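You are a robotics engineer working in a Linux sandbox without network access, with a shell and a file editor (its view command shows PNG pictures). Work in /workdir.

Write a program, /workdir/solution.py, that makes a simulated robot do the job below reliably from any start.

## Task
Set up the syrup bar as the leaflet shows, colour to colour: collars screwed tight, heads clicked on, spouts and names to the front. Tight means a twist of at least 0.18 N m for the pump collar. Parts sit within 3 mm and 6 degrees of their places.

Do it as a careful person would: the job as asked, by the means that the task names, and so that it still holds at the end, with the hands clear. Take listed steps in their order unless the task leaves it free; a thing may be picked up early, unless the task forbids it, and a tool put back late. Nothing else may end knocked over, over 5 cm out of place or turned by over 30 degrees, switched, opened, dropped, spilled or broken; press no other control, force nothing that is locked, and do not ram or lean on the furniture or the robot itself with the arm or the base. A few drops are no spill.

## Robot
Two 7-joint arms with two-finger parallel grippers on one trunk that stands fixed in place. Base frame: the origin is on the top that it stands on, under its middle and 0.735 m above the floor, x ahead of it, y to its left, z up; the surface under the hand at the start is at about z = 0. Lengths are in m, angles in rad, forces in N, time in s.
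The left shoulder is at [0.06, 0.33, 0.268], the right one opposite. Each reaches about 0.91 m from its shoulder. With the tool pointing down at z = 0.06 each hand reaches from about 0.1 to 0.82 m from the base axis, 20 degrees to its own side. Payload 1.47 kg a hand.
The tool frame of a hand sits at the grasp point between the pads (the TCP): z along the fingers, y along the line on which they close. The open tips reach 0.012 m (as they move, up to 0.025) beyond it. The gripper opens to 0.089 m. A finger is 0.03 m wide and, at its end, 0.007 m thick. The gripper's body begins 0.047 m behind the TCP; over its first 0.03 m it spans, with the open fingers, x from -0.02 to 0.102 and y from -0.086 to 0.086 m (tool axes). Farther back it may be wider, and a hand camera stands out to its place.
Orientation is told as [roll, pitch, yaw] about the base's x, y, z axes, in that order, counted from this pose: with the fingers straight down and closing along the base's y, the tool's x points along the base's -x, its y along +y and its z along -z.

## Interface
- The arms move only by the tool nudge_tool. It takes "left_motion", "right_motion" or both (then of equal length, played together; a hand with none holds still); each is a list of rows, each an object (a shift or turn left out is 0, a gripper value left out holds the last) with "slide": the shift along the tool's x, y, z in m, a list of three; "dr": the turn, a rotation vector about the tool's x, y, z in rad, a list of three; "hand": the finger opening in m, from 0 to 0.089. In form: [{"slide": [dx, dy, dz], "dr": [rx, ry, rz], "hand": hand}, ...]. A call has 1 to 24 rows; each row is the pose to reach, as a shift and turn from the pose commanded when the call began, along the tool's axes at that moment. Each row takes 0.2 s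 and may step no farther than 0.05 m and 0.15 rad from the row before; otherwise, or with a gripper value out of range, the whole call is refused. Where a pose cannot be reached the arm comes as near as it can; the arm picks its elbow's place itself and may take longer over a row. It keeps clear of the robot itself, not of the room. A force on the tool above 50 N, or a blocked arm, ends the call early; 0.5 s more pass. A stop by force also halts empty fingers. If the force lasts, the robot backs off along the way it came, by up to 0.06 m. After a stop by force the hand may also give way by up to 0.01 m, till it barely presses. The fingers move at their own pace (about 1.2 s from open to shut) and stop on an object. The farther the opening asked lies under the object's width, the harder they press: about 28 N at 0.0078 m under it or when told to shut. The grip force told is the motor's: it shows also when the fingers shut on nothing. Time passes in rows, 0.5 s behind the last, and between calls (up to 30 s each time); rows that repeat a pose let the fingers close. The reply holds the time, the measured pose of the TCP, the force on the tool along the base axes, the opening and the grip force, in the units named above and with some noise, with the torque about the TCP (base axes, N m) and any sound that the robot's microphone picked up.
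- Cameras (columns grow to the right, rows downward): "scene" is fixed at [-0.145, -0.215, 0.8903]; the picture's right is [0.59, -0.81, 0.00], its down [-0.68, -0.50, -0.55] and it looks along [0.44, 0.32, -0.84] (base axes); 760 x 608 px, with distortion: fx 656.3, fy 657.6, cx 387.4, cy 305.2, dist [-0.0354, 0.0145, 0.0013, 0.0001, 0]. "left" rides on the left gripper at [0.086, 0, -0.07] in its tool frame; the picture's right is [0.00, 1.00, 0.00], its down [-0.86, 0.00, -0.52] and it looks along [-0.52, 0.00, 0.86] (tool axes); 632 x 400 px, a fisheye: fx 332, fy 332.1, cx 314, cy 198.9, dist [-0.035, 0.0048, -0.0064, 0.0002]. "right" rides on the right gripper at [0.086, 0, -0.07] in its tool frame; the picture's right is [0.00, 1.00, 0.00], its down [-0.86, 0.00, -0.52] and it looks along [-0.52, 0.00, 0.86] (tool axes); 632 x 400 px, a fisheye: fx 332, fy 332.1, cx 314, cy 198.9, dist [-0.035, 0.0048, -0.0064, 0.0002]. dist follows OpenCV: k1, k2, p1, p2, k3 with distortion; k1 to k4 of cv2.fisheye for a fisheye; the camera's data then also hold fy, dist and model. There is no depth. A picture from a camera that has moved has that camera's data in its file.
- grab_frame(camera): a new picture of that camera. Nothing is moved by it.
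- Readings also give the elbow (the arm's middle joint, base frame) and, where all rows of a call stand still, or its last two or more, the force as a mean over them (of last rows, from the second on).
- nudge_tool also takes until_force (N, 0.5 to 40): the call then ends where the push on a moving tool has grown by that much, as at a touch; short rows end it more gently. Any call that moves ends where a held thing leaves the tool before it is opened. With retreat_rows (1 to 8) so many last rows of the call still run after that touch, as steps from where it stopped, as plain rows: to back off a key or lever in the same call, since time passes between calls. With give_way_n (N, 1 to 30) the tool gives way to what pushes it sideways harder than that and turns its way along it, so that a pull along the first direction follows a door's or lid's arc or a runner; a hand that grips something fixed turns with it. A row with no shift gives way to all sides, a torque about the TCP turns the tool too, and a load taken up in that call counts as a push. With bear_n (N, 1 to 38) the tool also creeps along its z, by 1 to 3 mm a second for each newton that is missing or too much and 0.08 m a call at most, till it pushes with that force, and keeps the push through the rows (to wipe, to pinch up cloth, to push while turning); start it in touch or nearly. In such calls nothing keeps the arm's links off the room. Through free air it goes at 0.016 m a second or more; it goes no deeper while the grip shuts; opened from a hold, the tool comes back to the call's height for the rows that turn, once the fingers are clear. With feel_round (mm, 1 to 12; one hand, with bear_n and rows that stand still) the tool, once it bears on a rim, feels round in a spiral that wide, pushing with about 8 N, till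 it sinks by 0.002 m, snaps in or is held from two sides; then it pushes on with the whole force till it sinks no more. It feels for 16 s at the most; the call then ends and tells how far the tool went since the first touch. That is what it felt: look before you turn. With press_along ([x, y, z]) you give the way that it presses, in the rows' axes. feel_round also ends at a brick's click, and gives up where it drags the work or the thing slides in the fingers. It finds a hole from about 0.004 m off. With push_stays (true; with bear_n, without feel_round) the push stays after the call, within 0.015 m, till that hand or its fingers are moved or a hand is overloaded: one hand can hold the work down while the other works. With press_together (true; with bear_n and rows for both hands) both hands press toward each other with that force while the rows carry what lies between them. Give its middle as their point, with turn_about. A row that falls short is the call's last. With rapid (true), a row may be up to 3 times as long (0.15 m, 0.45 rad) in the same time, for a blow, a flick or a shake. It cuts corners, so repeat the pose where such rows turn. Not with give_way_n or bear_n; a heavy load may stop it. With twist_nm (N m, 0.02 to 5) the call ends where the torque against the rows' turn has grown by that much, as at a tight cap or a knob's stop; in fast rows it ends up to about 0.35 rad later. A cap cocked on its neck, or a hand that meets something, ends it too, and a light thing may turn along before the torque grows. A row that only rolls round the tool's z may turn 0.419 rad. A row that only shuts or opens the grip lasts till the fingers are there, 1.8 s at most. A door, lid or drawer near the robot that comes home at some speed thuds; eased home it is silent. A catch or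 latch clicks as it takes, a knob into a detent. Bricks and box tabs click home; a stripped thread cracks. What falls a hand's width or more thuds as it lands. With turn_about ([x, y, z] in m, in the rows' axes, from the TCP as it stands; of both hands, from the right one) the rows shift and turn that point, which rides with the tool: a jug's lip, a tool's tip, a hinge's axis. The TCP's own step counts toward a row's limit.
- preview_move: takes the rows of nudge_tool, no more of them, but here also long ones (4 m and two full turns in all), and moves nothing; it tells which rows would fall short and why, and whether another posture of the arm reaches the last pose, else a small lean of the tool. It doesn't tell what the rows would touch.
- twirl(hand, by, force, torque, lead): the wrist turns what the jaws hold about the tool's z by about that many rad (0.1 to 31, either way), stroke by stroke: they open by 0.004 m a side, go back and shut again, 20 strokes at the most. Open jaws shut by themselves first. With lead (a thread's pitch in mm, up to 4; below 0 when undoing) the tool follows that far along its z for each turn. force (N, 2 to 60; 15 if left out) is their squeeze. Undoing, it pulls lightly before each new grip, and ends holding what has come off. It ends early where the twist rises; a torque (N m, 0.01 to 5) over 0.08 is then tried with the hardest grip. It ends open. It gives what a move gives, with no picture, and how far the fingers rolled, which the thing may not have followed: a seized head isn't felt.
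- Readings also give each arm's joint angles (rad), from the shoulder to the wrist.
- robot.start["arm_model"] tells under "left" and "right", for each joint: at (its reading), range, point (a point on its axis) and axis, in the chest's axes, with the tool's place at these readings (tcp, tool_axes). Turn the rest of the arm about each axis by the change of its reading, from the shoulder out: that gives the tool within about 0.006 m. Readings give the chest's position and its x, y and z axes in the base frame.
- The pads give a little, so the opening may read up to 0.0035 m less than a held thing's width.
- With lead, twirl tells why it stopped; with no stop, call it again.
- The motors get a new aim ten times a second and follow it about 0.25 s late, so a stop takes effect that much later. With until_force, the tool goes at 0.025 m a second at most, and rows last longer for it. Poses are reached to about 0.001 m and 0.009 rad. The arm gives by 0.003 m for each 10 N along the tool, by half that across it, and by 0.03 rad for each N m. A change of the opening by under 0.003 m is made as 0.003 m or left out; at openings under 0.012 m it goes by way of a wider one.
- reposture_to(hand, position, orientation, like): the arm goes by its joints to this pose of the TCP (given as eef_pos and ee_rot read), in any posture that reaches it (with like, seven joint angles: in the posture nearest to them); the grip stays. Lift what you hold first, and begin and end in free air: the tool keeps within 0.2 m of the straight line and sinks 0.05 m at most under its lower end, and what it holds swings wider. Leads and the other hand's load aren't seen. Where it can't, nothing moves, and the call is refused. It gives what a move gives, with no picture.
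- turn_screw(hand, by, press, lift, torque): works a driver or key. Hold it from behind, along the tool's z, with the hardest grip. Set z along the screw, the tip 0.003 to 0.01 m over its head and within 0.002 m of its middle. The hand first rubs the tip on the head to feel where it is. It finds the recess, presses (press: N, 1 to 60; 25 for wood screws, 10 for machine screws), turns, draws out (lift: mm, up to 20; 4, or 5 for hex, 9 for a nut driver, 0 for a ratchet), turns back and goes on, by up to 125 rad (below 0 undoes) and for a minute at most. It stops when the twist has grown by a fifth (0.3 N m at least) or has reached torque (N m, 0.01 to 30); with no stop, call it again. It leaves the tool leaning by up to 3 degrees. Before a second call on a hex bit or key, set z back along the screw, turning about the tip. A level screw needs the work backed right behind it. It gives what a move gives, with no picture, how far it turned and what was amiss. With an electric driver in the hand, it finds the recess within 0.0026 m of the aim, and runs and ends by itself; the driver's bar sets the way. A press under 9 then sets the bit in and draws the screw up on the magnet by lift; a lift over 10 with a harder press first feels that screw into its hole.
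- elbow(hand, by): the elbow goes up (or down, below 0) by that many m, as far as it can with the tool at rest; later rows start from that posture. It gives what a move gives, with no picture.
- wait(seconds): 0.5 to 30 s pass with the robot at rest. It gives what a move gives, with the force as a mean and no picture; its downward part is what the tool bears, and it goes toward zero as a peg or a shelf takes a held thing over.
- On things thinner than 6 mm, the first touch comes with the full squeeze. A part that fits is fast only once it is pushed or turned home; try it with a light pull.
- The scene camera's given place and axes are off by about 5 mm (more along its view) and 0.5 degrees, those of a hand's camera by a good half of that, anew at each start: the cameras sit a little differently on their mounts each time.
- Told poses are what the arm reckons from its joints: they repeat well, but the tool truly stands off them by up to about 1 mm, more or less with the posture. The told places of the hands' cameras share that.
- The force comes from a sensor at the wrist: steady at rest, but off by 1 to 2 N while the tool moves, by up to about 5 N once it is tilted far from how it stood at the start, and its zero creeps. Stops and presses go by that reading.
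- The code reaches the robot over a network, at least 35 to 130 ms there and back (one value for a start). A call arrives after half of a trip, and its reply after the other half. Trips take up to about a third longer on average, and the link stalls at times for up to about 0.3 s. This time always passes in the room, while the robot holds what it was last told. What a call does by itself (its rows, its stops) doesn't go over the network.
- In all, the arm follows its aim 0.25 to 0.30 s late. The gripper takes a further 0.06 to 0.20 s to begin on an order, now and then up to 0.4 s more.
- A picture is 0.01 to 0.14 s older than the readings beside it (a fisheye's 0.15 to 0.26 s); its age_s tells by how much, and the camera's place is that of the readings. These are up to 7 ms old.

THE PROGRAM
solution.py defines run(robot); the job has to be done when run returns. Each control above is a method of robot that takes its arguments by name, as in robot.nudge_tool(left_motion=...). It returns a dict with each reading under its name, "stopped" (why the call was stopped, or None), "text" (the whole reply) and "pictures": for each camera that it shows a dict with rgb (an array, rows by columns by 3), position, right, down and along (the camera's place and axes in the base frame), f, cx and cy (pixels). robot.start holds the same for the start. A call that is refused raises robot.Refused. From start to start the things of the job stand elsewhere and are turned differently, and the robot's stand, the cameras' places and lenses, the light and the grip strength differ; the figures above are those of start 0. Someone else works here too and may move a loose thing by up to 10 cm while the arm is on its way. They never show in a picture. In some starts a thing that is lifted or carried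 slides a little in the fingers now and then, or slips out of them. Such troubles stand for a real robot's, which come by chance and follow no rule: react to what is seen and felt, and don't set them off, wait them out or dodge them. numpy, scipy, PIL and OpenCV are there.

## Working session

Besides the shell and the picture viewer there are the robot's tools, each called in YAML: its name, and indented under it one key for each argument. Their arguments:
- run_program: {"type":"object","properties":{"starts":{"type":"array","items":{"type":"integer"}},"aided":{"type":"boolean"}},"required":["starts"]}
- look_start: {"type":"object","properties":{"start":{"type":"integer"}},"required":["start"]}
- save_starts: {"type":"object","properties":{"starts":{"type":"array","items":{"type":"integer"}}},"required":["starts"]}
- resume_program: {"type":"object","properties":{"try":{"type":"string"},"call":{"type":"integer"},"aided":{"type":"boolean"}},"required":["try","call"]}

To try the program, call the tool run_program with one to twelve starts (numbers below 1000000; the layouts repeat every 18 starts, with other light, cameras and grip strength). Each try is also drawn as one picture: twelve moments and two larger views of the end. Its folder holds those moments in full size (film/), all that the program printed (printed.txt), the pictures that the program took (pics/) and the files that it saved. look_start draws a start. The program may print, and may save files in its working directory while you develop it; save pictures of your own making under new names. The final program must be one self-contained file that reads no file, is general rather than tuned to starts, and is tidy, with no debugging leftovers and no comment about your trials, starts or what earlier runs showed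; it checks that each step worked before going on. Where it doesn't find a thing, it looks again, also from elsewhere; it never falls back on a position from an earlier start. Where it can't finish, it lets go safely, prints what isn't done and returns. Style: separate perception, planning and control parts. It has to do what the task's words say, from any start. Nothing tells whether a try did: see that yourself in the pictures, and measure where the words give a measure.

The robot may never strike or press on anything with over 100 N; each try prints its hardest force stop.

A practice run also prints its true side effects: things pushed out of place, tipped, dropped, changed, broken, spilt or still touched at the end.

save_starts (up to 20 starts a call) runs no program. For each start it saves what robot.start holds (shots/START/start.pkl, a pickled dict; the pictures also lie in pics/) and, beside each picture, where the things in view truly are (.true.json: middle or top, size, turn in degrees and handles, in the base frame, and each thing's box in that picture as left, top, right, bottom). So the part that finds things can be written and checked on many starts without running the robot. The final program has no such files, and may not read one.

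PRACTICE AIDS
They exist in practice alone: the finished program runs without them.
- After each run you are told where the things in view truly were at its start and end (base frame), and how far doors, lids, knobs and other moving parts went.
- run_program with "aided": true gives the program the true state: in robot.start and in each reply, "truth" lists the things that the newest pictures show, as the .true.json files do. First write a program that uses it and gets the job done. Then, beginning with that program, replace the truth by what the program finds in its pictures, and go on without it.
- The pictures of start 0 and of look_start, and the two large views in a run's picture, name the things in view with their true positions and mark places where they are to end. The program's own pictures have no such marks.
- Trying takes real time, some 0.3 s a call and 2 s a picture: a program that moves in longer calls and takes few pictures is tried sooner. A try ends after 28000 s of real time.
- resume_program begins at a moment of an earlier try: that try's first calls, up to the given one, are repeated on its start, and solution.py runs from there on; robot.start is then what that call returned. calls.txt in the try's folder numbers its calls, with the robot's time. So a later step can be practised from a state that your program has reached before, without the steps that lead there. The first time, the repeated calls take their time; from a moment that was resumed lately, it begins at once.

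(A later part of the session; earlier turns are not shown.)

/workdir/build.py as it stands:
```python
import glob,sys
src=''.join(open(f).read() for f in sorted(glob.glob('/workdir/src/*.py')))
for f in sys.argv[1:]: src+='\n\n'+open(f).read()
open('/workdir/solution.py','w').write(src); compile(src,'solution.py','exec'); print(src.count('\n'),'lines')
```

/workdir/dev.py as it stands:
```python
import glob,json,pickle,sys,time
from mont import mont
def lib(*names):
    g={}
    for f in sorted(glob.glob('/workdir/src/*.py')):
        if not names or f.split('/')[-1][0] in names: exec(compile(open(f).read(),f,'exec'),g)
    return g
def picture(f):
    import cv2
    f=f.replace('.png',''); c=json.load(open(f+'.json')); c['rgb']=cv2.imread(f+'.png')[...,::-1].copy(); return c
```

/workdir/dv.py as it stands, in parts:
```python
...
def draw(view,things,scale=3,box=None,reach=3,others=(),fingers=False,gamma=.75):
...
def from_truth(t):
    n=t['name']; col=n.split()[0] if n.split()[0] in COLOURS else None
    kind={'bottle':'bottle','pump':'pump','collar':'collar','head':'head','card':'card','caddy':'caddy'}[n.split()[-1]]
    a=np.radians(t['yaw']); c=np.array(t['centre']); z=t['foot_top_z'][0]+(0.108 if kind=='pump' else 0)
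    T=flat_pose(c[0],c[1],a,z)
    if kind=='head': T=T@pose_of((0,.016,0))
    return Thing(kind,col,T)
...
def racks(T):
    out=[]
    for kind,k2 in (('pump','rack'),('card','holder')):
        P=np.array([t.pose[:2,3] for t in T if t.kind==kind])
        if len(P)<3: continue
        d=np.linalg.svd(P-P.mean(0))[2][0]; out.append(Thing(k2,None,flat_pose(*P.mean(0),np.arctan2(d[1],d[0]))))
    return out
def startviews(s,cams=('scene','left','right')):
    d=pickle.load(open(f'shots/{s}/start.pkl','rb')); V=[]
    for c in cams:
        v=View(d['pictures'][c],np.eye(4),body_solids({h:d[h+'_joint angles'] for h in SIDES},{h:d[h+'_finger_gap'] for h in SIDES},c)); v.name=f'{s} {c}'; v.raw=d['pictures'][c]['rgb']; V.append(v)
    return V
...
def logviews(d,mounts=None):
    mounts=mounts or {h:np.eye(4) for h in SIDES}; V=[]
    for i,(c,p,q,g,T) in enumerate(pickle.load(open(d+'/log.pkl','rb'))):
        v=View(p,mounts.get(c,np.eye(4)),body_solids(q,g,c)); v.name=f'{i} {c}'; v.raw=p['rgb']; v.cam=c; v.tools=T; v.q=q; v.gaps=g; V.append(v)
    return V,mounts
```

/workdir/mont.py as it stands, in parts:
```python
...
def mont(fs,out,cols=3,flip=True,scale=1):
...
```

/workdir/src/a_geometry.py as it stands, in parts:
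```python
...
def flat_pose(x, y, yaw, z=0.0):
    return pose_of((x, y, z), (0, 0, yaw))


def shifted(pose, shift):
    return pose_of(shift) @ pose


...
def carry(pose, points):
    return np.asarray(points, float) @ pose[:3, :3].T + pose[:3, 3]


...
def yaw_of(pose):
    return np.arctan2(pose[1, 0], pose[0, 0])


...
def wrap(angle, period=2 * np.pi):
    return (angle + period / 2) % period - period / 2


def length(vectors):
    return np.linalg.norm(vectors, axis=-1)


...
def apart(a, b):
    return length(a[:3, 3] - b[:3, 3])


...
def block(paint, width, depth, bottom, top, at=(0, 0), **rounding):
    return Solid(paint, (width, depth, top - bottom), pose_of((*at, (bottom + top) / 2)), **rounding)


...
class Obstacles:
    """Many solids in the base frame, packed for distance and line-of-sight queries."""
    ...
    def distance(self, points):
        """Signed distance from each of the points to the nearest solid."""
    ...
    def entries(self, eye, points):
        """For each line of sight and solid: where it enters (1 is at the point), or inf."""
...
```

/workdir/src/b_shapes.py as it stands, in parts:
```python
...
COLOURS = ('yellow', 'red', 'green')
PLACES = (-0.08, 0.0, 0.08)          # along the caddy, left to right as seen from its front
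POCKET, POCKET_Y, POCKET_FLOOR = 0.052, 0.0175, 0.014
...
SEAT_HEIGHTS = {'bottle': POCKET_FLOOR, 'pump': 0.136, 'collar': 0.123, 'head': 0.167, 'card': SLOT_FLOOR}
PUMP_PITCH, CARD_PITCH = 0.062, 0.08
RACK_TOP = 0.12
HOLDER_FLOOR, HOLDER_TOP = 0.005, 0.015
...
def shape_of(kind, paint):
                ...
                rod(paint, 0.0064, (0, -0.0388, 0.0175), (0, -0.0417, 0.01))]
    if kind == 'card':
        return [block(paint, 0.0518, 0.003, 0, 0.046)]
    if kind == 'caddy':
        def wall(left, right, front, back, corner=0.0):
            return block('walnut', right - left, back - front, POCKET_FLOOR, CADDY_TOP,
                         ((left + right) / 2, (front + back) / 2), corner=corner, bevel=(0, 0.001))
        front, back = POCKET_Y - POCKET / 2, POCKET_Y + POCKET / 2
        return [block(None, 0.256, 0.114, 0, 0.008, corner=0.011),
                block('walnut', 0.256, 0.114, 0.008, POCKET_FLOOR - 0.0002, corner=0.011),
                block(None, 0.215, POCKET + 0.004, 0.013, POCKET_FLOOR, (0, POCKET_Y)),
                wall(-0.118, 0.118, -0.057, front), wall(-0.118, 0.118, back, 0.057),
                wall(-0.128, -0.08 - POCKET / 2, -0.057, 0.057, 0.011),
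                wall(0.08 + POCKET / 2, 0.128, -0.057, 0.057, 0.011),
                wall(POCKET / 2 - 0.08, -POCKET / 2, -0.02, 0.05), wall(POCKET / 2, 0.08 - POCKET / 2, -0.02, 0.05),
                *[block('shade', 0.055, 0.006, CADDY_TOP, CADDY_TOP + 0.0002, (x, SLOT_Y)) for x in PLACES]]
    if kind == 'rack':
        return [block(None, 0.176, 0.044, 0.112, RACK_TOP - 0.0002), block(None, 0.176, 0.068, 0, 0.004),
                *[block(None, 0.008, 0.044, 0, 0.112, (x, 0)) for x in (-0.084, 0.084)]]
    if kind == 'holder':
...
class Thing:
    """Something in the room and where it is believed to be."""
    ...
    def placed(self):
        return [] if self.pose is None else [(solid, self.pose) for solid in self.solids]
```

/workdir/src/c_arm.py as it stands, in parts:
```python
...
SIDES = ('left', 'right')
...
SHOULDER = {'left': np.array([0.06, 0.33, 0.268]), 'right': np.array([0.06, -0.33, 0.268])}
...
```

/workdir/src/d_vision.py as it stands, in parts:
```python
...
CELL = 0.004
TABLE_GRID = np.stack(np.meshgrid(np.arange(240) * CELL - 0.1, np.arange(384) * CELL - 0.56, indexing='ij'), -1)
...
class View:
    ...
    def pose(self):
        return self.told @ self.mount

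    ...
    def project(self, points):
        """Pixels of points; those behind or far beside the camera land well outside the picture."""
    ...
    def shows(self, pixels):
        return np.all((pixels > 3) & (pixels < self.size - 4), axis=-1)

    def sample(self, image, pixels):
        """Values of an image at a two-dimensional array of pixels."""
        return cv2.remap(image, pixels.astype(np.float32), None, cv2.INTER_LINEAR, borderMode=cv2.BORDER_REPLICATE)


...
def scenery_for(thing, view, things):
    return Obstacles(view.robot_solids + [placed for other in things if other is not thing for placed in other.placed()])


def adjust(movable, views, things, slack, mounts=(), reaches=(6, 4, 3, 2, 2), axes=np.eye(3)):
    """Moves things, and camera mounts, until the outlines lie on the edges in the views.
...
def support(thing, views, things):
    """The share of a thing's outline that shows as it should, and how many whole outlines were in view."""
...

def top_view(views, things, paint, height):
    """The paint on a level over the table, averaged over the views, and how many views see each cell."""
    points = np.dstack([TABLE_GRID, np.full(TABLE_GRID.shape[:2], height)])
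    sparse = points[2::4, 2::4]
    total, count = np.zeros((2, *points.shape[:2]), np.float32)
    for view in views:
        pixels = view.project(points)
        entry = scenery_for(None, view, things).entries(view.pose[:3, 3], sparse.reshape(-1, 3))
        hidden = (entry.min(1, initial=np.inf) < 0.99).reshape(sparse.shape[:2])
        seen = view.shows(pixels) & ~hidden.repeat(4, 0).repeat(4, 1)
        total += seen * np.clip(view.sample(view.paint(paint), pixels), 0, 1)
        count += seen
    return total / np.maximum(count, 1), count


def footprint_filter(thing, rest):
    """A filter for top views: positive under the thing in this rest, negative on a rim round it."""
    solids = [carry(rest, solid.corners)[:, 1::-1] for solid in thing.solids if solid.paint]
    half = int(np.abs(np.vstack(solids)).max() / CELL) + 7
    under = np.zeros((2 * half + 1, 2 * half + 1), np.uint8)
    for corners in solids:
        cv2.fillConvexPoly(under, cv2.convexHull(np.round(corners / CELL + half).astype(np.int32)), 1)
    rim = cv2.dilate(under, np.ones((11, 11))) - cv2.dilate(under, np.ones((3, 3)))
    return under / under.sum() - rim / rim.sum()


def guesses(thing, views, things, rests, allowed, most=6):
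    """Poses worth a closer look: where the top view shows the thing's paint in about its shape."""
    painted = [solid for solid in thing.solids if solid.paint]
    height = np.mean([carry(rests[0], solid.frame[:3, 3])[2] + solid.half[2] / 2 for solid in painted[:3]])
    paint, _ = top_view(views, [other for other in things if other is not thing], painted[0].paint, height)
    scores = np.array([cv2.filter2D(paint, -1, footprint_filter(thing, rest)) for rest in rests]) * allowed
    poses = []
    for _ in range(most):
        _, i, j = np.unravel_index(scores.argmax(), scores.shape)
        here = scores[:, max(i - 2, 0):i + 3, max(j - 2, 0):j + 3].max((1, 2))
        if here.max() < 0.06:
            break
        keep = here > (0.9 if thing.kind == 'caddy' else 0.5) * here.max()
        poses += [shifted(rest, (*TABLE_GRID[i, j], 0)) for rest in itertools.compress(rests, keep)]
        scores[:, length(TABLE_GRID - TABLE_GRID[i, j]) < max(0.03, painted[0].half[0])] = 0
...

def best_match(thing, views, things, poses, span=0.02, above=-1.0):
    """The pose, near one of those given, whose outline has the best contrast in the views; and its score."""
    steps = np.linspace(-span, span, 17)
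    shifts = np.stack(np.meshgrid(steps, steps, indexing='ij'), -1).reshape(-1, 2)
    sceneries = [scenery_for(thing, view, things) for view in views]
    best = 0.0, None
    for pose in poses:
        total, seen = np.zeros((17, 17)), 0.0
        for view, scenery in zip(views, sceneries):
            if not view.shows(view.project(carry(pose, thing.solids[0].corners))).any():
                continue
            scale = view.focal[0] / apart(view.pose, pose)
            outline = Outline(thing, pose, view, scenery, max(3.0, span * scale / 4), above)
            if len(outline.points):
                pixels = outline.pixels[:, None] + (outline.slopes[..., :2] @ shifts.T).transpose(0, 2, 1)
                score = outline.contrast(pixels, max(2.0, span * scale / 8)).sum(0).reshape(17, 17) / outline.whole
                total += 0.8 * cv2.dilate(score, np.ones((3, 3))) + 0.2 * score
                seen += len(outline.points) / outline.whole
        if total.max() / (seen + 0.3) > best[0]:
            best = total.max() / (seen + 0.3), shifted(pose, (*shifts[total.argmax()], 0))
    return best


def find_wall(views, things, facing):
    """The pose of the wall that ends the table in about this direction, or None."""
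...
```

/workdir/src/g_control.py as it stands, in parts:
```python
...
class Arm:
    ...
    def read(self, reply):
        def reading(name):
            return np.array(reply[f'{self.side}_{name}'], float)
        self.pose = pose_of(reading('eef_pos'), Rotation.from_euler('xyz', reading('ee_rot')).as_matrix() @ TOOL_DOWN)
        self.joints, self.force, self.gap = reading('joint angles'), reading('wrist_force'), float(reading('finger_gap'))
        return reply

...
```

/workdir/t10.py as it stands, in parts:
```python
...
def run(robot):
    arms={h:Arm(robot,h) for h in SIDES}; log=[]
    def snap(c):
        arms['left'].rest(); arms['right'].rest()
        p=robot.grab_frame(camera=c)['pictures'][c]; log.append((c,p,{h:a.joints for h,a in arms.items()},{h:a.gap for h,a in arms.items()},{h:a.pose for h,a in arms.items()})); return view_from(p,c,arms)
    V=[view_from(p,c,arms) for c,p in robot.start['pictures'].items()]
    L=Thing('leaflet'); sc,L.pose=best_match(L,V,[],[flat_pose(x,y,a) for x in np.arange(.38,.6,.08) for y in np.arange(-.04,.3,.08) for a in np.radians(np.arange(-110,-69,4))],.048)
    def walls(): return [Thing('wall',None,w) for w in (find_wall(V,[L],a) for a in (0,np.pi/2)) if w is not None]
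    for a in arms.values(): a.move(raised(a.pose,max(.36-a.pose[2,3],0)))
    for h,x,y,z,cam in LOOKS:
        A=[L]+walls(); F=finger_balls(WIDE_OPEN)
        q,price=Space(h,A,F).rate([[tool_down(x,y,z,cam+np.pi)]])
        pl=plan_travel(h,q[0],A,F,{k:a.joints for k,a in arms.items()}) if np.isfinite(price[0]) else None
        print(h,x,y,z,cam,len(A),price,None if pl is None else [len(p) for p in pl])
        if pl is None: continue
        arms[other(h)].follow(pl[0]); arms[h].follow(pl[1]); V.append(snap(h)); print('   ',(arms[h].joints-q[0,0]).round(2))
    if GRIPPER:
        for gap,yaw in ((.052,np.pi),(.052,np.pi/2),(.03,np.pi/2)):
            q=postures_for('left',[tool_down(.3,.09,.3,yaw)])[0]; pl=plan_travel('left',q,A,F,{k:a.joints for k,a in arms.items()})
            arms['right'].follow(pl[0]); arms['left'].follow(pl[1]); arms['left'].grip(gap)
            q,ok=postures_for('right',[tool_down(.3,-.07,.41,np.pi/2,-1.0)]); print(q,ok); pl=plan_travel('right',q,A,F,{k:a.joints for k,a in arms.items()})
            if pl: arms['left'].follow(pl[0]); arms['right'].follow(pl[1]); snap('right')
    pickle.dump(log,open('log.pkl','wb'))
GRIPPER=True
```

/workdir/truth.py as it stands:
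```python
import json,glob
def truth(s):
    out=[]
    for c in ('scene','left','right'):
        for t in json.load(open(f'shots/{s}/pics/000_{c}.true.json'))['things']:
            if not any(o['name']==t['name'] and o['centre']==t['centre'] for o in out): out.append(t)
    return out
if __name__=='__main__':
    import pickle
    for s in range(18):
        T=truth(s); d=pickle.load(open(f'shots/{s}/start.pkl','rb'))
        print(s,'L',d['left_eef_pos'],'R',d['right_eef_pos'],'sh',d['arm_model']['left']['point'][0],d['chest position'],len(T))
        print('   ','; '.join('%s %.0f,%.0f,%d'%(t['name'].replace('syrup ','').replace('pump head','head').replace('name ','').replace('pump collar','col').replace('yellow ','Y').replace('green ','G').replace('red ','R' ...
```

run_program:
  starts: [2]

```text
start 2: the program ran to its end; ended at 38 s after 23 calls; force stops 0; side effects: none; picture: runs/013_start2/film.png
truly, at the start (base frame, m): syrup caddy middle [0.338, 0.053, 0.02], turned -177.0 degrees; yellow syrup bottle middle [0.155, 0.143, 0.061], turned 3.0 degrees; yellow syrup pump middle [0.293, 0.206, 0.088], turned -57.0 degrees; yellow name card middle [0.465, -0.197, 0.028], turned -91.0 degrees; red syrup bottle middle [0.273, 0.535, 0.061], turned -171.0 degrees; red syrup pump middle [0.225, 0.31, 0.088], turned -57.0 degrees; red name card middle [0.463, -0.277, 0.028], turned -91.0 degrees; green syrup bottle middle [0.142, 0.018, 0.061], turned -22.0 degrees; green syrup pump middle [0.259, 0.258, 0.088], turned -57.0 degrees; green name card middle [0.467, -0.117, 0.028], turned -91.0 degrees; pump collar middle [0.169, -0.054, 0.009], turned -76.0 degrees; yellow pump head middle [0.345, -0.265, 0.012], turned 36.0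 degrees; pump collar middle [0.239, -0.087, 0.009], turned -91.0 degrees; red pump head middle [0.315, -0.061, 0.012], turned -85.0 degrees; pump collar middle [0.164, -0.158, 0.009], turned -84.0 degrees; green pump head middle [0.316, -0.183, 0.012], turned -82.0 degrees
truly, at the end (base frame, m): syrup caddy middle [0.363, 0.117, 0.02], turned 177.0 degrees; yellow syrup bottle middle [0.155, 0.143, 0.061], turned 3.0 degrees; yellow syrup pump middle [0.295, 0.255, 0.088], turned -52.0 degrees; yellow name card middle [0.465, -0.197, 0.028], turned -91.0 degrees; red syrup bottle middle [0.273, 0.535, 0.061], turned -171.0 degrees; red syrup pump middle [0.219, 0.352, 0.088], turned -52.0 degrees; red name card middle [0.463, -0.277, 0.028], turned -91.0 degrees; green syrup bottle middle [0.142, 0.018, 0.061], turned -22.0 degrees; green syrup pump middle [0.257, 0.303, 0.088], turned -52.0 degrees; green name card middle [0.467, -0.117, 0.028], turned -91.0 degrees; pump collar middle [0.169, -0.054, 0.009], turned -76.0 degrees; yellow pump head middle [0.345, -0.265, 0.012], turned 36.0 degrees; pump collar middle [0.239, -0.087, 0.009], turned -91.0 degrees; red pump head middle [0.315, -0.061, 0.012], turned -85.0 degrees; pump collar middle [0.164, -0.158, 0.009], turned -84.0 degrees; green pump head middle [0.316, -0.183, 0.012], turned -82.0 degrees
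rack [0.2753 0.2321 0.125 ] [-0.4  0.2  0.2] 0.0435 [ 0.42 -0.74  0.    2.96  0.    0.91 -0.57] None
slid [0.2756 0.2618 0.1248] [ 1.7 -1.3  0.1] 0.0435 [ 0.35 -0.8  -0.06  3.   -0.05  0.94 -0.65] None
in [0.2984 0.0374 0.0452] [-0.3 -0.4  0.5] 0.0497 [0.84 0.01 0.07 2.72 0.61 0.24 1.95] None
caddy [0.2988 0.0374 0.0452] [1.6 0.2 0.3] 0.0281 [0.84 0.01 0.07 2.72 0.61 0.24 1.94] None
slid [0.3205 0.1066 0.0432] [ -8.6 -11.2   0.2] 0.0281 [ 0.72 -0.06 -0.04  2.77  0.64  0.35  1.58] None
rest [0.3212 0.1075 0.0434] [-8.5 -9.8  0.4] 0.0281 [ 0.72 -0.06 -0.04  2.77  0.65  0.36  1.58] None
lift [0.3246 0.1125 0.0656] [ -0.1  -0.2 -20.5] 0.0297 [ 0.68 -0.14 -0.04  2.78  0.52  0.43  1.7 ] None
```

```bash
cd /workdir; python3 - <<'E'
s=open('t10.py').read()
a=s.index('LOOKS='); b=s.index('def run')
s=s[:a]+'''LOOKS=[('left',.36,.2,.4,0),('right',.36,-.2,.4,0),('left',.3,.25,.38,-1.6),('left',.33,.33,.36,-2.1),('left',.36,.45,.38,.3),('left',.24,.42,.36,1.6),('left',.3,.1,.28,-.6),
 ('right',.3,-.25,.36,-1.3),('right',.25,-.1,.3,2.8),('right',.3,.05,.36,1.4),('right',.33,.05,.28,.2)]
'''+s[b:].replace('GRIPPER=True','GRIPPER=False').replace("print(h,x,y,z,cam,len(A),price,None if pl is None else [len(p) for p in pl])","pl is None and print('skip',h,x,y,z,cam)").replace("; print('   ',(arms[h].joints-q[0,0]).round(2))","")
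open('t10.py','w').write(s)
E
python3 build.py t10.py
```

```text
982 lines
```

run_program:
  starts: [4,7,10,13]

```text
start 4: the program ran to its end; ended at 69 s after 49 calls; force stops 0; side effects: none; picture: runs/014_start4/film.png
truly, at the start (base frame, m): syrup caddy middle [0.285, 0.177, 0.02], turned -132.0 degrees; yellow syrup bottle middle [0.422, 0.602, 0.061], turned 156.0 degrees; yellow syrup pump middle [0.409, 0.351, 0.088], turned -88.0 degrees; yellow name card middle [0.447, -0.113, 0.028], turned -105.0 degrees; red syrup bottle middle [0.619, 0.404, 0.061], turned -95.0 degrees; red syrup pump middle [0.404, 0.475, 0.088], turned -88.0 degrees; red name card middle [0.427, -0.19, 0.028], turned -105.0 degrees; green syrup bottle middle [0.189, 0.397, 0.061], turned -146.0 degrees; green syrup pump middle [0.406, 0.413, 0.088], turned -88.0 degrees; green name card middle [0.467, -0.035, 0.028], turned -105.0 degrees; pump collar middle [0.244, -0.021, 0.009], turned 81.0 degrees; yellow pump head middle [0.301, -0.204, 0.012], turned -92.0 degrees; pump collar middle [0.163, -0.042, 0.009], turned 33.0 degrees; red pump head middle [0.315, -0.035, 0.012], turned -98.0 degrees; pump collar middle [0.18, -0.113, 0.009], turned -60.0 degrees; green pump head middle [0.348, -0.12, 0.012], turned -60.0 degrees
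truly, at the end (base frame, m): syrup caddy middle [0.285, 0.177, 0.02], turned -132.0 degrees; yellow syrup bottle middle [0.422, 0.602, 0.061], turned 156.0 degrees; yellow syrup pump middle [0.409, 0.351, 0.088], turned -88.0 degrees; yellow name card middle [0.447, -0.113, 0.028], turned -105.0 degrees; red syrup bottle middle [0.619, 0.404, 0.061], turned -95.0 degrees; red syrup pump middle [0.404, 0.475, 0.088], turned -88.0 degrees; red name card middle [0.427, -0.19, 0.028], turned -105.0 degrees; green syrup bottle middle [0.189, 0.397, 0.061], turned -146.0 degrees; green syrup pump middle [0.406, 0.413, 0.088], turned -88.0 degrees; green name card middle [0.467, -0.035, 0.028], turned -105.0 degrees; pump collar middle [0.244, -0.021, 0.009], turned 81.0 degrees; yellow pump head middle [0.301, -0.204, 0.012], turned -92.0 degrees; pump collar middle [0.163, -0.042, 0.009], turned 33.0 degrees; red pump head middle [0.315, -0.035, 0.012], turned -98.0 degrees; pump collar middle [0.18, -0.113, 0.009], turned -60.0 degrees; green pump head middle [0.348, -0.12, 0.012], turned -60.0 degrees

start 7: the program ran to its end; ended at 70 s after 49 calls; force stops 0; side effects: none; picture: runs/014_start7/film.png
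truly, at the start (base frame, m): syrup caddy middle [0.232, 0.178, 0.02], turned -172.0 degrees; yellow syrup bottle middle [0.068, 0.465, 0.061], turned 132.0 degrees; yellow syrup pump middle [0.403, 0.315, 0.088], turned -94.0 degrees; yellow name card middle [0.395, -0.065, 0.028], turned -91.0 degrees; red syrup bottle middle [0.277, 0.338, 0.061], turned -45.0 degrees; red syrup pump middle [0.412, 0.439, 0.088], turned -94.0 degrees; red name card middle [0.395, -0.145, 0.028], turned -91.0 degrees; green syrup bottle middle [0.348, 0.609, 0.061], turned -79.0 degrees; green syrup pump middle [0.408, 0.377, 0.088], turned -94.0 degrees; green name card middle [0.396, 0.015, 0.028], turned -91.0 degrees; pump collar middle [0.213, 0.052, 0.009], turned -113.0 degrees; yellow pump head middle [0.178, -0.181, 0.012], turned -89.0 degrees; pump collar middle [0.205, -0.044, 0.009], turned -80.0 degrees; red pump head middle [0.307, 0.013, 0.012], turned -107.0 degrees; pump collar middle [0.133, -0.044, 0.009], turned -79.0 degrees; green pump head middle [0.317, -0.125, 0.012], turned -108.0 degrees
truly, at the end (base frame, m): syrup caddy middle [0.232, 0.178, 0.02], turned -172.0 degrees; yellow syrup bottle middle [0.068, 0.465, 0.061], turned 132.0 degrees; yellow syrup pump middle [0.403, 0.315, 0.088], turned -94.0 degrees; yellow name card middle [0.395, -0.065, 0.028], turned -91.0 degrees; red syrup bottle middle [0.277, 0.338, 0.061], turned -45.0 degrees; red syrup pump middle [0.412, 0.439, 0.088], turned -94.0 degrees; red name card middle [0.395, -0.145, 0.028], turned -91.0 degrees; green syrup bottle middle [0.348, 0.609, 0.061], turned -79.0 degrees; green syrup pump middle [0.408, 0.377, 0.088], turned -94.0 degrees; green name card middle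 [0.396, 0.015, 0.028], turned -91.0 degrees; pump collar middle [0.213, 0.052, 0.009], turned -113.0 degrees; yellow pump head middle [0.178, -0.181, 0.012], turned -89.0 degrees; pump collar middle [0.205, -0.044, 0.009], turned -80.0 degrees; red pump head middle [0.307, 0.013, 0.012], turned -107.0 degrees; pump collar middle [0.133, -0.044, 0.009], turned -79.0 degrees; green pump head middle [0.317, -0.125, 0.012], turned -108.0 degrees

start 10: the program ran to its end; ended at 71 s after 49 calls; force stops 0; side effects: none; picture: runs/014_start10/film.png
truly, at the start (base frame, m): syrup caddy middle [0.328, 0.317, 0.02], turned 180.0 degrees; yellow syrup bottle middle [0.162, 0.457, 0.061], turned -175.0 degrees; yellow syrup pump middle [0.349, 0.431, 0.088], turned -99.0 degrees; yellow name card middle [0.467, -0.092, 0.028], turned -89.0 degrees; red syrup bottle middle [0.172, 0.629, 0.061], turned -72.0 degrees; red syrup pump middle [0.368, 0.553, 0.088], turned -99.0 degrees; red name card middle [0.469, -0.172, 0.028], turned -89.0 degrees; green syrup bottle middle [0.434, 0.134, 0.061], turned 50.0 degrees; green syrup pump middle [0.359, 0.492, 0.088], turned -99.0 degrees; green name card middle [0.466, -0.012, 0.028], turned -89.0 degrees; pump collar middle [0.162, 0.162, 0.009], turned -55.0 degrees; yellow pump head middle [0.272, -0.061, 0.012], turned 12.0 degrees; pump collar middle [0.236, 0.054, 0.009], turned -92.0 degrees; red pump head middle [0.348, 0.081, 0.012], turned -79.0 degrees; pump collar middle [0.181, -0.048, 0.009], turned -70.0 degrees; green pump head middle [0.346, 0.016, 0.012], turned -77.0 degrees
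truly, at the end (base frame, m): syrup caddy middle [0.328, 0.317, 0.02], turned 180.0 degrees; yellow syrup bottle middle [0.162, 0.457, 0.061], turned -175.0 degrees; yellow syrup pump middle [0.349, 0.431, 0.088], turned -99.0 degrees; yellow name card middle [0.467, -0.092, 0.028], turned -89.0 degrees; red syrup bottle middle [0.172, 0.629, 0.061], turned -72.0 degrees; red syrup pump middle [0.368, 0.553, 0.088], turned -99.0 degrees; red name card middle [0.469, -0.172, 0.028], turned -89.0 degrees; green syrup bottle middle [0.434, 0.134, 0.061], turned 50.0 degrees; green syrup pump middle [0.359, 0.492, 0.088], turned -99.0 degrees; green name card middle [0.466, -0.012, 0.028], turned -89.0 degrees; pump collar middle [0.162, 0.162, 0.009], turned -55.0 degrees; yellow pump head middle [0.272, -0.061, 0.012], turned 12.0 degrees; pump collar middle [0.236, 0.054, 0.009], turned -92.0 degrees; red pump head middle [0.348, 0.081, 0.012], turned -79.0 degrees; pump collar middle [0.181, -0.048, 0.009], turned -70.0 degrees; green pump head middle [0.346, 0.016, 0.012], turned -77.0 degrees

start 13: the program ran to its end; ended at 72 s after 50 calls; force stops 0; side effects: none; picture: runs/014_start13/film.png
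truly, at the start (base frame, m): syrup caddy middle [0.32, 0.038, 0.02], turned 9.0 degrees; yellow syrup bottle middle [0.173, 0.236, 0.061], turned 159.0 degrees; yellow syrup pump middle [0.401, 0.267, 0.088], turned -110.0 degrees; yellow name card middle [0.419, -0.199, 0.028], turned -91.0 degrees; red syrup bottle middle [0.558, 0.338, 0.061], turned 87.0 degrees; red syrup pump middle [0.443, 0.384, 0.088], turned -110.0 degrees; red name card middle [0.417, -0.279, 0.028], turned -91.0 degrees; green syrup bottle middle [0.37, 0.178, 0.061], turned 133.0 degrees; green syrup pump middle [0.422, 0.325, 0.088], turned -110.0 degrees; green name card middle [0.421, -0.119, 0.028], turned -91.0 degrees; pump collar middle [0.123, 0.013, 0.009], turned -95.0 degrees; yellow pump head middle [0.348, -0.262, 0.012], turned -106.0 degrees; pump collar middle [0.183, -0.165, 0.009], turned -128.0 degrees; red pump head middle [0.352, -0.099, 0.012], turned -94.0 degrees; pump collar middle [0.201, -0.293, 0.009], turned -131.0 degrees; green pump head middle [0.239, -0.096, 0.012], turned -65.0 degrees
truly, at the end (base frame, m): syrup caddy middle [0.32, 0.038, 0.02], turned 9.0 degrees; yellow syrup bottle middle [0.173, 0.236, 0.061], turned 159.0 degrees; yellow syrup pump middle [0.401, 0.267, 0.088], turned -110.0 degrees; yellow name card middle [0.419, -0.199, 0.028], turned -91.0 degrees; red syrup bottle middle [0.558, 0.338, 0.061], turned 87.0 degrees; red syrup pump middle [0.443, 0.384, 0.088], turned -110.0 degrees; red name card middle [0.417, -0.279, 0.028], turned -91.0 degrees; green syrup bottle middle [0.37, 0.178, 0.061], turned 133.0 degrees; green syrup pump middle [0.422, 0.325, 0.088], turned -110.0 degrees; green name card middle [0.421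, -0.119, 0.028], turned -91.0 degrees; pump collar middle [0.123, 0.013, 0.009], turned -95.0 degrees; yellow pump head middle [0.348, -0.262, 0.012], turned -106.0 degrees; pump collar middle [0.183, -0.165, 0.009], turned -128.0 degrees; red pump head middle [0.352, -0.099, 0.012], turned -94.0 degrees; pump collar middle [0.201, -0.293, 0.009], turned -131.0 degrees; green pump head middle [0.239, -0.096, 0.012], turned -65.0 degrees
```

```bash
cd /workdir; python3 - <<'E'
p='src/b_shapes.py'; s=open(p).read()
s=s.replace('''        return [block(None, 0.256, 0.114, 0, 0.008, corner=0.011),
                block('walnut', 0.256, 0.114, 0.008, POCKET_FLOOR - 0.0002, corner=0.011),
                block(None, 0.215, POCKET + 0.004, 0.013, POCKET_FLOOR, (0, POCKET_Y)),
''','''        return [*[block('white', POCKET + 0.004, POCKET + 0.004, 0.013, POCKET_FLOOR, (x, POCKET_Y)) for x in PLACES],
                block(None, 0.256, 0.114, 0, 0.008, corner=0.011),
                block('walnut', 0.256, 0.114, 0.008, POCKET_FLOOR - 0.0002, corner=0.011),
''')
open(p,'w').write(s)
p='src/d_vision.py'; s=open(p).read()
a=s.index('def top_view'); b=s.index('def best_match')
s=s[:a]+'''def top_view(views, things, paint, height):
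    """The paint on a level over the table, averaged over the views, and how many views see each cell.

    Cells that known things hide, or behind which they show that paint, are not seen.
    """
    points = np.dstack([TABLE_GRID, np.full(TABLE_GRID.shape[:2], height)])
    sparse = points[1::3, 1::3]
    total, count = np.zeros((2, *points.shape[:2]), np.float32)
    for view in views:
        pixels, scenery = view.project(points), scenery_for(None, view, things)
        limits = [np.inf if solid.paint == paint else 0.99 for solid in scenery.solids]
        clear = view.shows(pixels[1::3, 1::3])
        clear[clear] = np.all(scenery.entries(view.pose[:3, 3], sparse[clear]) >= limits, axis=1)
        seen = view.shows(pixels) & clear.repeat(3, 0).repeat(3, 1)
        total += seen * np.clip(view.sample(view.paint(paint), pixels), 0, 1)
        count += seen
    return total / np.maximum(count, 1), count


def footprint_filter(solids, rest):
    """A filter for top views: positive under the solids in this rest, negative on a rim round them."""
    shapes = [carry(rest, solid.corners)[:, 1::-1] for solid in solids]
    half = int(np.abs(np.vstack(shapes)).max() / CELL) + 7
    under = np.zeros((2 * half + 1, 2 * half + 1), np.uint8)
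    for corners in shapes:
        cv2.fillConvexPoly(under, cv2.convexHull(np.round(corners / CELL + half).astype(np.int32)), 1)
    rim = cv2.dilate(under, np.ones((11, 11))) - cv2.dilate(under, np.ones((3, 3)))
    return under / under.sum() - rim / rim.sum()


def guesses(thing, views, things, rests, allowed, most=4):
    """Poses worth a closer look: where the top view shows the thing's first paint in about its shape."""
    solids = [solid for solid in thing.solids if solid.paint == thing.solids[0].paint]
    height = carry(rests[0], solids[0].corners)[:, 2] @ np.ones(len(solids[0].corners)) / len(solids[0].corners)
    paint, _ = top_view(views, things, solids[0].paint, height)
    scores = np.array([cv2.filter2D(paint, -1, footprint_filter(solids, rest)) for rest in rests]) * allowed
    poses, least = [], max(0.05, 0.3 * scores.max())
    for _ in range(most):
        _, i, j = np.unravel_index(scores.argmax(), scores.shape)
        here = scores[:, max(i - 2, 0):i + 3, max(j - 2, 0):j + 3].max((1, 2))
        if here.max() < least:
            break
        poses += [shifted(rests[k], (*TABLE_GRID[i, j], 0)) for k in np.argsort(-here)[:8] if here[k] > 0.6 * here.max()]
        scores[:, length(TABLE_GRID - TABLE_GRID[i, j]) < 0.045] = 0
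    return poses


'''+s[b:]
s=s.replace("height = carry(rests[0], solids[0].corners)[:, 2] @ np.ones(len(solids[0].corners)) / len(solids[0].corners)","height = carry(rests[0], solids[0].corners)[:, 2].mean()")
open(p,'w').write(s)
E
cat > src/e_scene.py <<'E'


# ======================================================================================
# Perception: what is known about the room
# ======================================================================================

def turns(count, period, height=0.0):
    return [flat_pose(0, 0, k * period / count, height) for k in range(count)]


# How things stand before they are picked up, in the order in which they are looked for.
RESTS = {'caddy': turns(72, 2 * np.pi), 'bottle': turns(6, np.pi / 2), 'card': turns(18, np.pi, HOLDER_FLOOR),
         'head': turns(24, 2 * np.pi), 'pump': turns(1, 0, RACK_TOP), 'collar': turns(1, 0)}
SHOWN_ABOVE = {'card': HOLDER_TOP + 0.001, 'pump': RACK_TOP}
ON_ITS_FOOT = (0.006, 0.006, 0.0004, 0, 0, 0.15)
RECOGNISED = 0.4


class Scene:
    """The things in the room. Those that are not found, or are in a hand, have no pose."""

    def __init__(self):
        self.leaflet, self.caddy, self.rack, self.holder = map(Thing, ('leaflet', 'caddy', 'rack', 'holder'))
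        self.walls = {facing: Thing('wall') for facing in (0, np.pi / 2, -np.pi / 2)}
        self.parts = {kind: {colour: Thing(kind, colour) for colour in COLOURS} for kind in SEAT_HEIGHTS}
        self.loose = [self.caddy] + [part for kind in list(RESTS)[1:] for part in self.parts[kind].values()]
        self.fixtures = [self.leaflet, self.rack, self.holder, *self.walls.values()]
        self.things = self.loose + self.fixtures

    def missing(self):
        return [thing for thing in self.loose if thing.pose is None]

    def find_room(self, views):
        if self.leaflet.pose is None:
            anchors = itertools.product(np.arange(0.38, 0.63, 0.08), np.arange(-0.2, 0.3, 0.08),
                                        np.radians(np.arange(-114, -65, 4)))
            self.leaflet.pose = best_match(self.leaflet, views, [], [flat_pose(*anchor) for anchor in anchors], 0.048)[1]
        if self.leaflet.pose is not None:
            adjust([self.leaflet], [view for view in views if view.fisheye], [], (0.02, 0.02, 0, 0, 0, 0.1), reaches=(8, 4))
        for facing, wall in self.walls.items():
            wall.pose = find_wall(views, [self.leaflet], facing)

    def free_cells(self):
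        """The cells of the table on which a thing that is not yet found may stand."""
        taken = Obstacles([placed for thing in self.things if thing.kind not in ('rack', 'holder') for placed in thing.placed()])
        feet = np.array([(0, 0)] + [SHOULDER[side][:2] for side in SIDES])
        cells = TABLE_GRID[1::3, 1::3]
        free = ((taken.distance(np.dstack([cells, np.full(cells.shape[:2], 0.015)])) > 0.004) & (cells[..., 0] > 0)
                & (length(cells[:, :, None] - feet).min(-1) > 0.07))
        return free.repeat(3, 0).repeat(3, 1)

    def find(self, thing, views):
        """Looks for a thing all over the table."""
        thing.pose = None
        poses = guesses(thing, views, self.things, RESTS[thing.kind], self.free_cells())
        thing.pose = best_match(thing, views, self.things, poses, 0.016, SHOWN_ABOVE.get(thing.kind, -1))[1]
        if thing.pose is not None:
            adjust([thing], views, self.things, ON_ITS_FOOT, reaches=(5, 3, 2))
            share, seen = support(thing, views, self.things)
            thing.score = share, seen
            if share < RECOGNISED or seen < 0.5:
                thing.pose = None

    def place_stands(self):
        """The rack and the holder stand under their rows of three."""
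        for stand, kind, pitch in ((self.rack, 'pump', PUMP_PITCH), (self.holder, 'card', CARD_PITCH)):
            spots = np.array([part.pose[:2, 3] for part in self.parts[kind].values() if part.pose is not None])
            if len(spots) == 3 and abs(cdist(spots, spots).max() - 2 * pitch) < 0.015:
                along = np.linalg.svd(spots - spots.mean(0))[2][0]
                stand.pose = flat_pose(*spots.mean(0), np.arctan2(along[1], along[0]))

    def survey(self, views):
        for thing in self.missing():
            self.find(thing, views)
            if thing.kind in SHOWN_ABOVE:
                self.place_stands()

    def calibrate(self, views, mounts):
        """Fits all things and the cameras' mounts together."""
        adjust([thing for thing in self.loose if thing.pose is not None], views, self.things, ON_ITS_FOOT, mounts)
        self.place_stands()
E
cat > e14.py <<'E'
from dv import *
from truth import truth
for d in sys.argv[1:]:
    s=int(d.split('start')[1]); V,M=logviews('runs/'+d); V=V[:11]; TT=[from_truth(t) for t in truth(s%18)]
    S=Scene(); t0=time.time(); S.find_room(startviews(s)); t1=time.time(); S.find_room(V); t2=time.time(); S.survey(V); t3=time.time()
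    def rep():
        out=''
        for t in S.loose:
            if t.pose is None: out+=f' {t.kind[:3]}:NONE{getattr(t,"score",(0,))[0]:.2f}'; continue
            o=min((o for o in TT if o.kind==t.kind and (t.kind=='collar' or o.colour==t.colour)),key=lambda o:apart(o.pose,t.pose))
            per={'bottle':np.pi/2,'card':np.pi,'pump':1e-3,'collar':1e-3}.get(t.kind,2*np.pi)
            out+=f' {t.kind[:3]}:{support(t,V,S.things)[0]:.2f}/{apart(o.pose,t.pose)*1000:.1f}/{abs(np.degrees(wrap(yaw_of(t.pose)-yaw_of(o.pose),per))):.0f}'
        print(out)
    rep(); t4=time.time(); S.calibrate(V,list(M.values())); t5=time.time(); rep()
    print(d,'times',np.diff([t0,t1,t2,t3,t4,t5]).round(1),'walls',[None if w.pose is None else w.pose[:2,3].round(2) for w in S.walls.values()],[(m[:3,3]*1000).round(1) for m in M.values()],flush=True)
E
export OMP_NUM_THREADS=1 OPENBLAS_NUM_THREADS=1; (python3 e14.py 012_start0 014_start4 014_start7 > /tmp/a.txt 2>&1 &  python3 e14.py 014_start10 014_start13 > /tmp/b.txt 2>&1; wait); cat /tmp/a.txt /tmp/b.txt
```

```text
 cad:NONE0.09 bot:0.72/1.5/1 bot:0.77/1.7/2 bot:0.69/1.4/1 car:0.60/1.6/1 car:0.69/727.1/4 car:0.58/1.3/1 hea:0.78/0.7/0 hea:0.83/0.5/0 hea:0.82/0.6/1 pum:NONE0.38 pum:0.60/2.2/0 pum:0.61/1.7/0 col:0.56/1.1/0 col:0.56/0.8/0 col:0.51/0.7/0
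 cad:NONE0.09 bot:0.75/1.3/0 bot:0.88/2.0/1 bot:0.73/1.6/1 car:0.61/0.8/0 car:0.76/727.1/4 car:0.60/0.8/0 hea:0.80/1.1/0 hea:0.88/0.5/0 hea:0.87/0.8/0 pum:NONE0.38 pum:0.68/1.0/0 pum:0.69/1.1/0 col:0.54/0.7/0 col:0.54/0.7/0 col:0.50/0.8/0
012_start0 times [2.3 1.  9.3 0.2 1.2] walls [array([ 0.72, -0.06]), array([0.07, 0.78]), None] [array([ 0.5,  1.3, -2.3]), array([-1.8,  1.3, -0.8])]
 cad:NONE0.21 bot:NONE0.38 bot:0.52/3.1/15 bot:0.55/3.5/2 car:0.51/3.2/0 car:0.46/3.0/1 car:0.51/4.1/0 hea:0.48/3.1/2 hea:0.46/2.0/2 hea:0.50/1.0/0 pum:NONE0.31 pum:0.50/2.0/0 pum:0.46/2.4/0 col:NONE0.36 col:NONE0.36 col:NONE0.36
 cad:NONE0.21 bot:NONE0.38 bot:0.72/1.9/6 bot:0.72/0.4/1 car:0.64/1.6/1 car:0.63/1.2/0 car:0.68/1.9/1 hea:0.71/0.8/0 hea:0.82/0.9/1 hea:0.82/1.8/1 pum:NONE0.31 pum:0.70/0.5/0 pum:0.65/0.7/0 col:NONE0.36 col:NONE0.36 col:NONE0.36
014_start4 times [2.1 0.9 9.1 0.2 0.9] walls [array([ 0.73, -0.05]), array([0.07, 0.77]), None] [array([-1.1,  1. , -4.4]), array([ 1.5, -0.3, -4.4])]
 cad:0.44/1.0/0 bot:0.46/1.2/9 bot:0.57/0.9/0 bot:0.56/4.6/3 car:0.67/2.4/1 car:0.63/1.2/2 car:0.63/3.6/1 hea:0.50/2.0/0 hea:0.55/0.4/1 hea:0.59/0.4/1 pum:NONE0.31 pum:0.50/2.8/0 pum:0.50/2.5/0 col:0.46/2.3/0 col:0.47/1.7/0 col:NONE0.36
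 cad:0.70/0.6/0 bot:0.66/1.4/1 bot:0.77/1.4/1 bot:0.76/1.7/0 car:0.73/0.4/0 car:0.70/1.0/1 car:0.71/0.1/0 hea:0.74/0.9/0 hea:0.77/0.7/1 hea:0.85/1.1/0 pum:NONE0.31 pum:0.69/0.9/0 pum:0.67/1.4/0 col:0.56/0.8/0 col:0.54/0.7/0 col:NONE0.36
014_start7 times [2.2 0.9 9.9 0.3 1.7] walls [array([ 0.68, -0.02]), array([0.05, 0.77]), None] [array([-1.1,  4.6, -1.8]), array([0.1, 0.5, 4.1])]
 cad:NONE0.08 bot:NONE0.40 bot:0.47/3.9/10 bot:0.44/3.3/1 car:0.54/4.8/1 car:0.43/884.5/49 car:0.55/4.6/0 hea:0.45/2.6/1 hea:0.45/3.1/1 hea:0.52/2.3/1 pum:NONE0.24 pum:NONE0.36 pum:NONE0.39 col:NONE0.36 col:NONE0.36 col:NONE0.36
 cad:NONE0.08 bot:NONE0.40 bot:0.86/1.8/1 bot:0.72/0.4/1 car:0.58/0.8/0 car:0.29/883.0/49 car:0.62/0.4/0 hea:0.73/0.5/0 hea:0.86/0.8/0 hea:0.89/0.6/0 pum:NONE0.24 pum:NONE0.36 pum:NONE0.39 col:NONE0.36 col:NONE0.36 col:NONE0.36
014_start10 times [2.1 0.9 8.8 0.1 0.6] walls [array([0.75, 0.03]), array([-0.01,  0.8 ]), None] [array([-1.3,  6. ,  0.2]), array([-2.3,  1.2,  2.6])]
 cad:NONE0.13 bot:0.60/3.0/2 bot:0.66/2.1/4 bot:0.45/2.6/0 car:0.43/3.9/0 car:0.49/4.6/1 car:0.53/3.6/1 hea:0.55/3.4/1 hea:0.61/3.3/1 hea:0.67/3.3/2 pum:NONE0.22 pum:0.47/2.2/0 pum:0.41/2.6/0 col:NONE0.34 col:NONE0.34 col:NONE0.34
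 cad:NONE0.13 bot:0.76/0.5/0 bot:0.78/1.1/0 bot:0.66/0.5/0 car:0.57/1.4/0 car:0.58/1.4/0 car:0.58/1.0/0 hea:0.70/1.2/0 hea:0.85/1.1/0 hea:0.87/1.2/1 pum:NONE0.22 pum:0.62/0.4/0 pum:0.62/0.5/0 col:NONE0.34 col:NONE0.34 col:NONE0.34
014_start13 times [1.9 0.8 8.4 0.2 1. ] walls [array([ 0.71, -0.02]), array([0.02, 0.66]), None] [array([-2.1,  0.9, -3.6]), array([0.3, 1.7, 1.4])]
```

```bash
cd /workdir; cat > e15.py <<'E'
from dv import *
ims=[]
for d in sys.argv[1:]:
    V,M=logviews('runs/'+d); V=V[:11]
    for paint,h in (('white',.014),('red',.028),('black',.009)):
        p,c=top_view(V,[],paint,h); im=np.dstack([p*255,p*255,np.maximum(p*255,(c<2)*90)]).astype(np.uint8)[::-1,::-1].copy(); cv2.putText(im,d+paint,(3,12),0,.4,(0,255,255)); ims.append(im)
mont(ims,'v/a.png',3,False,1.3)
E
python3 e15.py 012_start0 014_start10 014_start13
```

```text
(no output)
```

View /workdir/v/a.png

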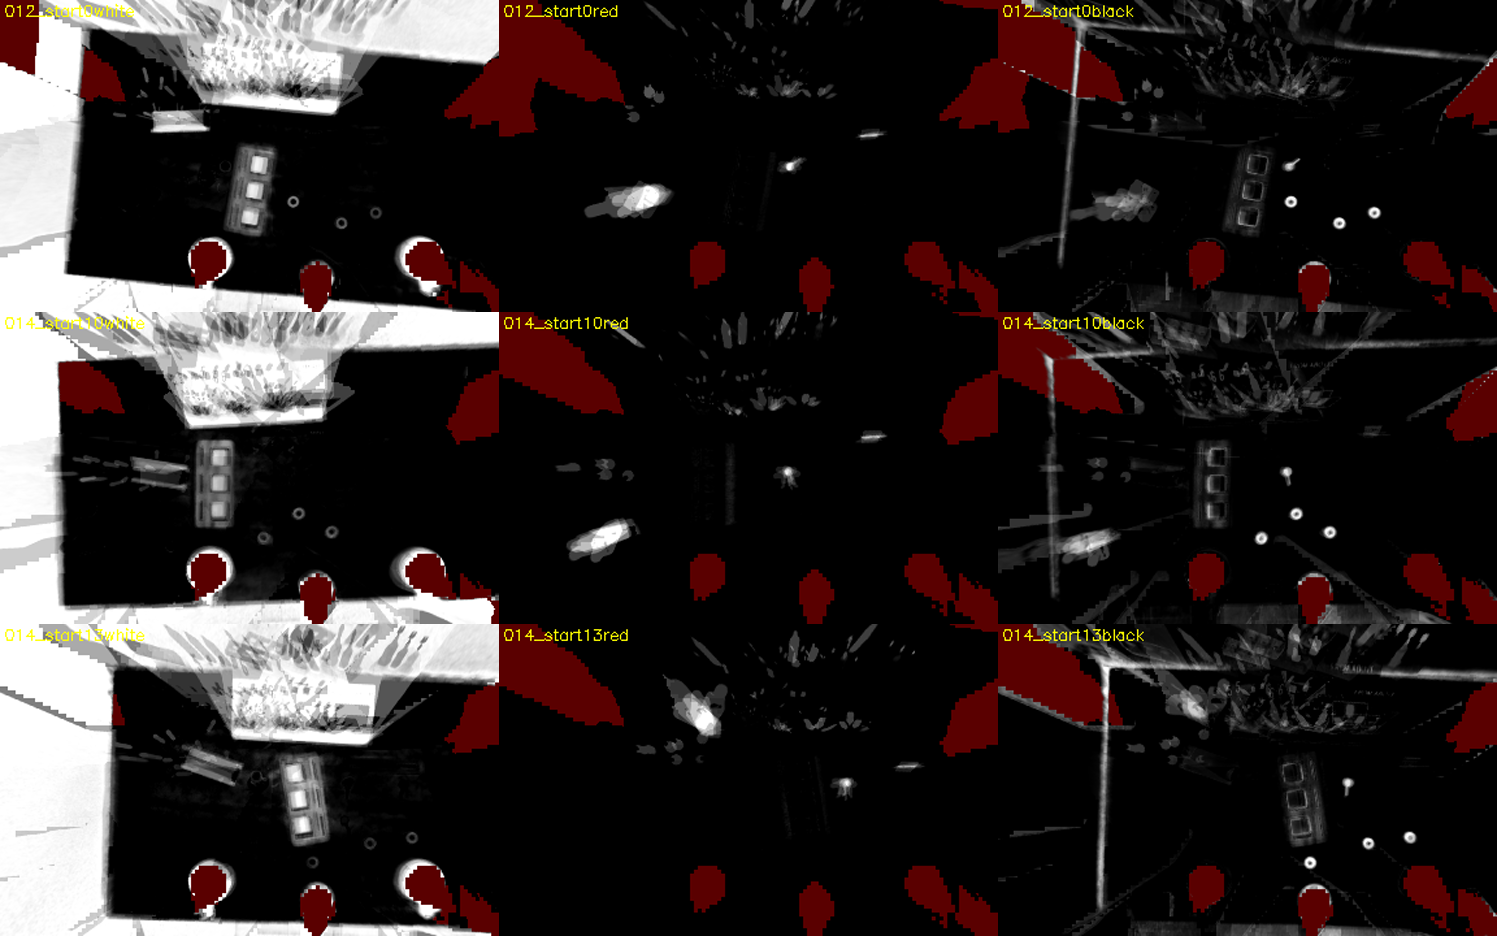

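```bash
cd /workdir; cat > e16.py <<'E'
from dv import *
from truth import truth
ims=[]
for d in sys.argv[1:]:
    s=int(d.split('start')[1]); V,M=logviews('runs/'+d); V=V[:11]; TT=[from_truth(t) for t in truth(s%18)]; A=TT+racks(TT)
    adjust(TT,V,A,ON_ITS_FOOT,list(M.values()))
    t=[t for t in TT if str(t)=='yellow pump'][0]; R=[]
    for v in V:
        sh,seen=support(t,[v],A)
        if seen>.3: R.append((apart(v.pose,t.pose),v,sh))
    for _,v,sh in sorted(R,key=lambda r:r[0])[:3]:
        c=v.project(t.pose[:3,3]).astype(int); x,y=np.clip(c-30,0,v.size-60); v.name=f'{s} {sh:.2f}'
        im=draw(v,[t],4,None,2,A)[::-1,::-1][4*y:4*y+240,4*x:4*x+240][::-1,::-1].copy(); cv2.putText(im,v.name,(3,12),0,.4,(255,255,255)); ims.append(im)
        ims.append(cv2.cvtColor(cv2.resize((v.paint('yellow')[y:y+60,x:x+60]*255).astype(np.uint8),(240,240),interpolation=0),cv2.COLOR_GRAY2BGR)[::-1,::-1].copy())
mont(ims,'v/a.png',6,False,1)
E
python3 e16.py 012_start0 014_start10 014_start13 014_start7
```

```text
(no output)
```

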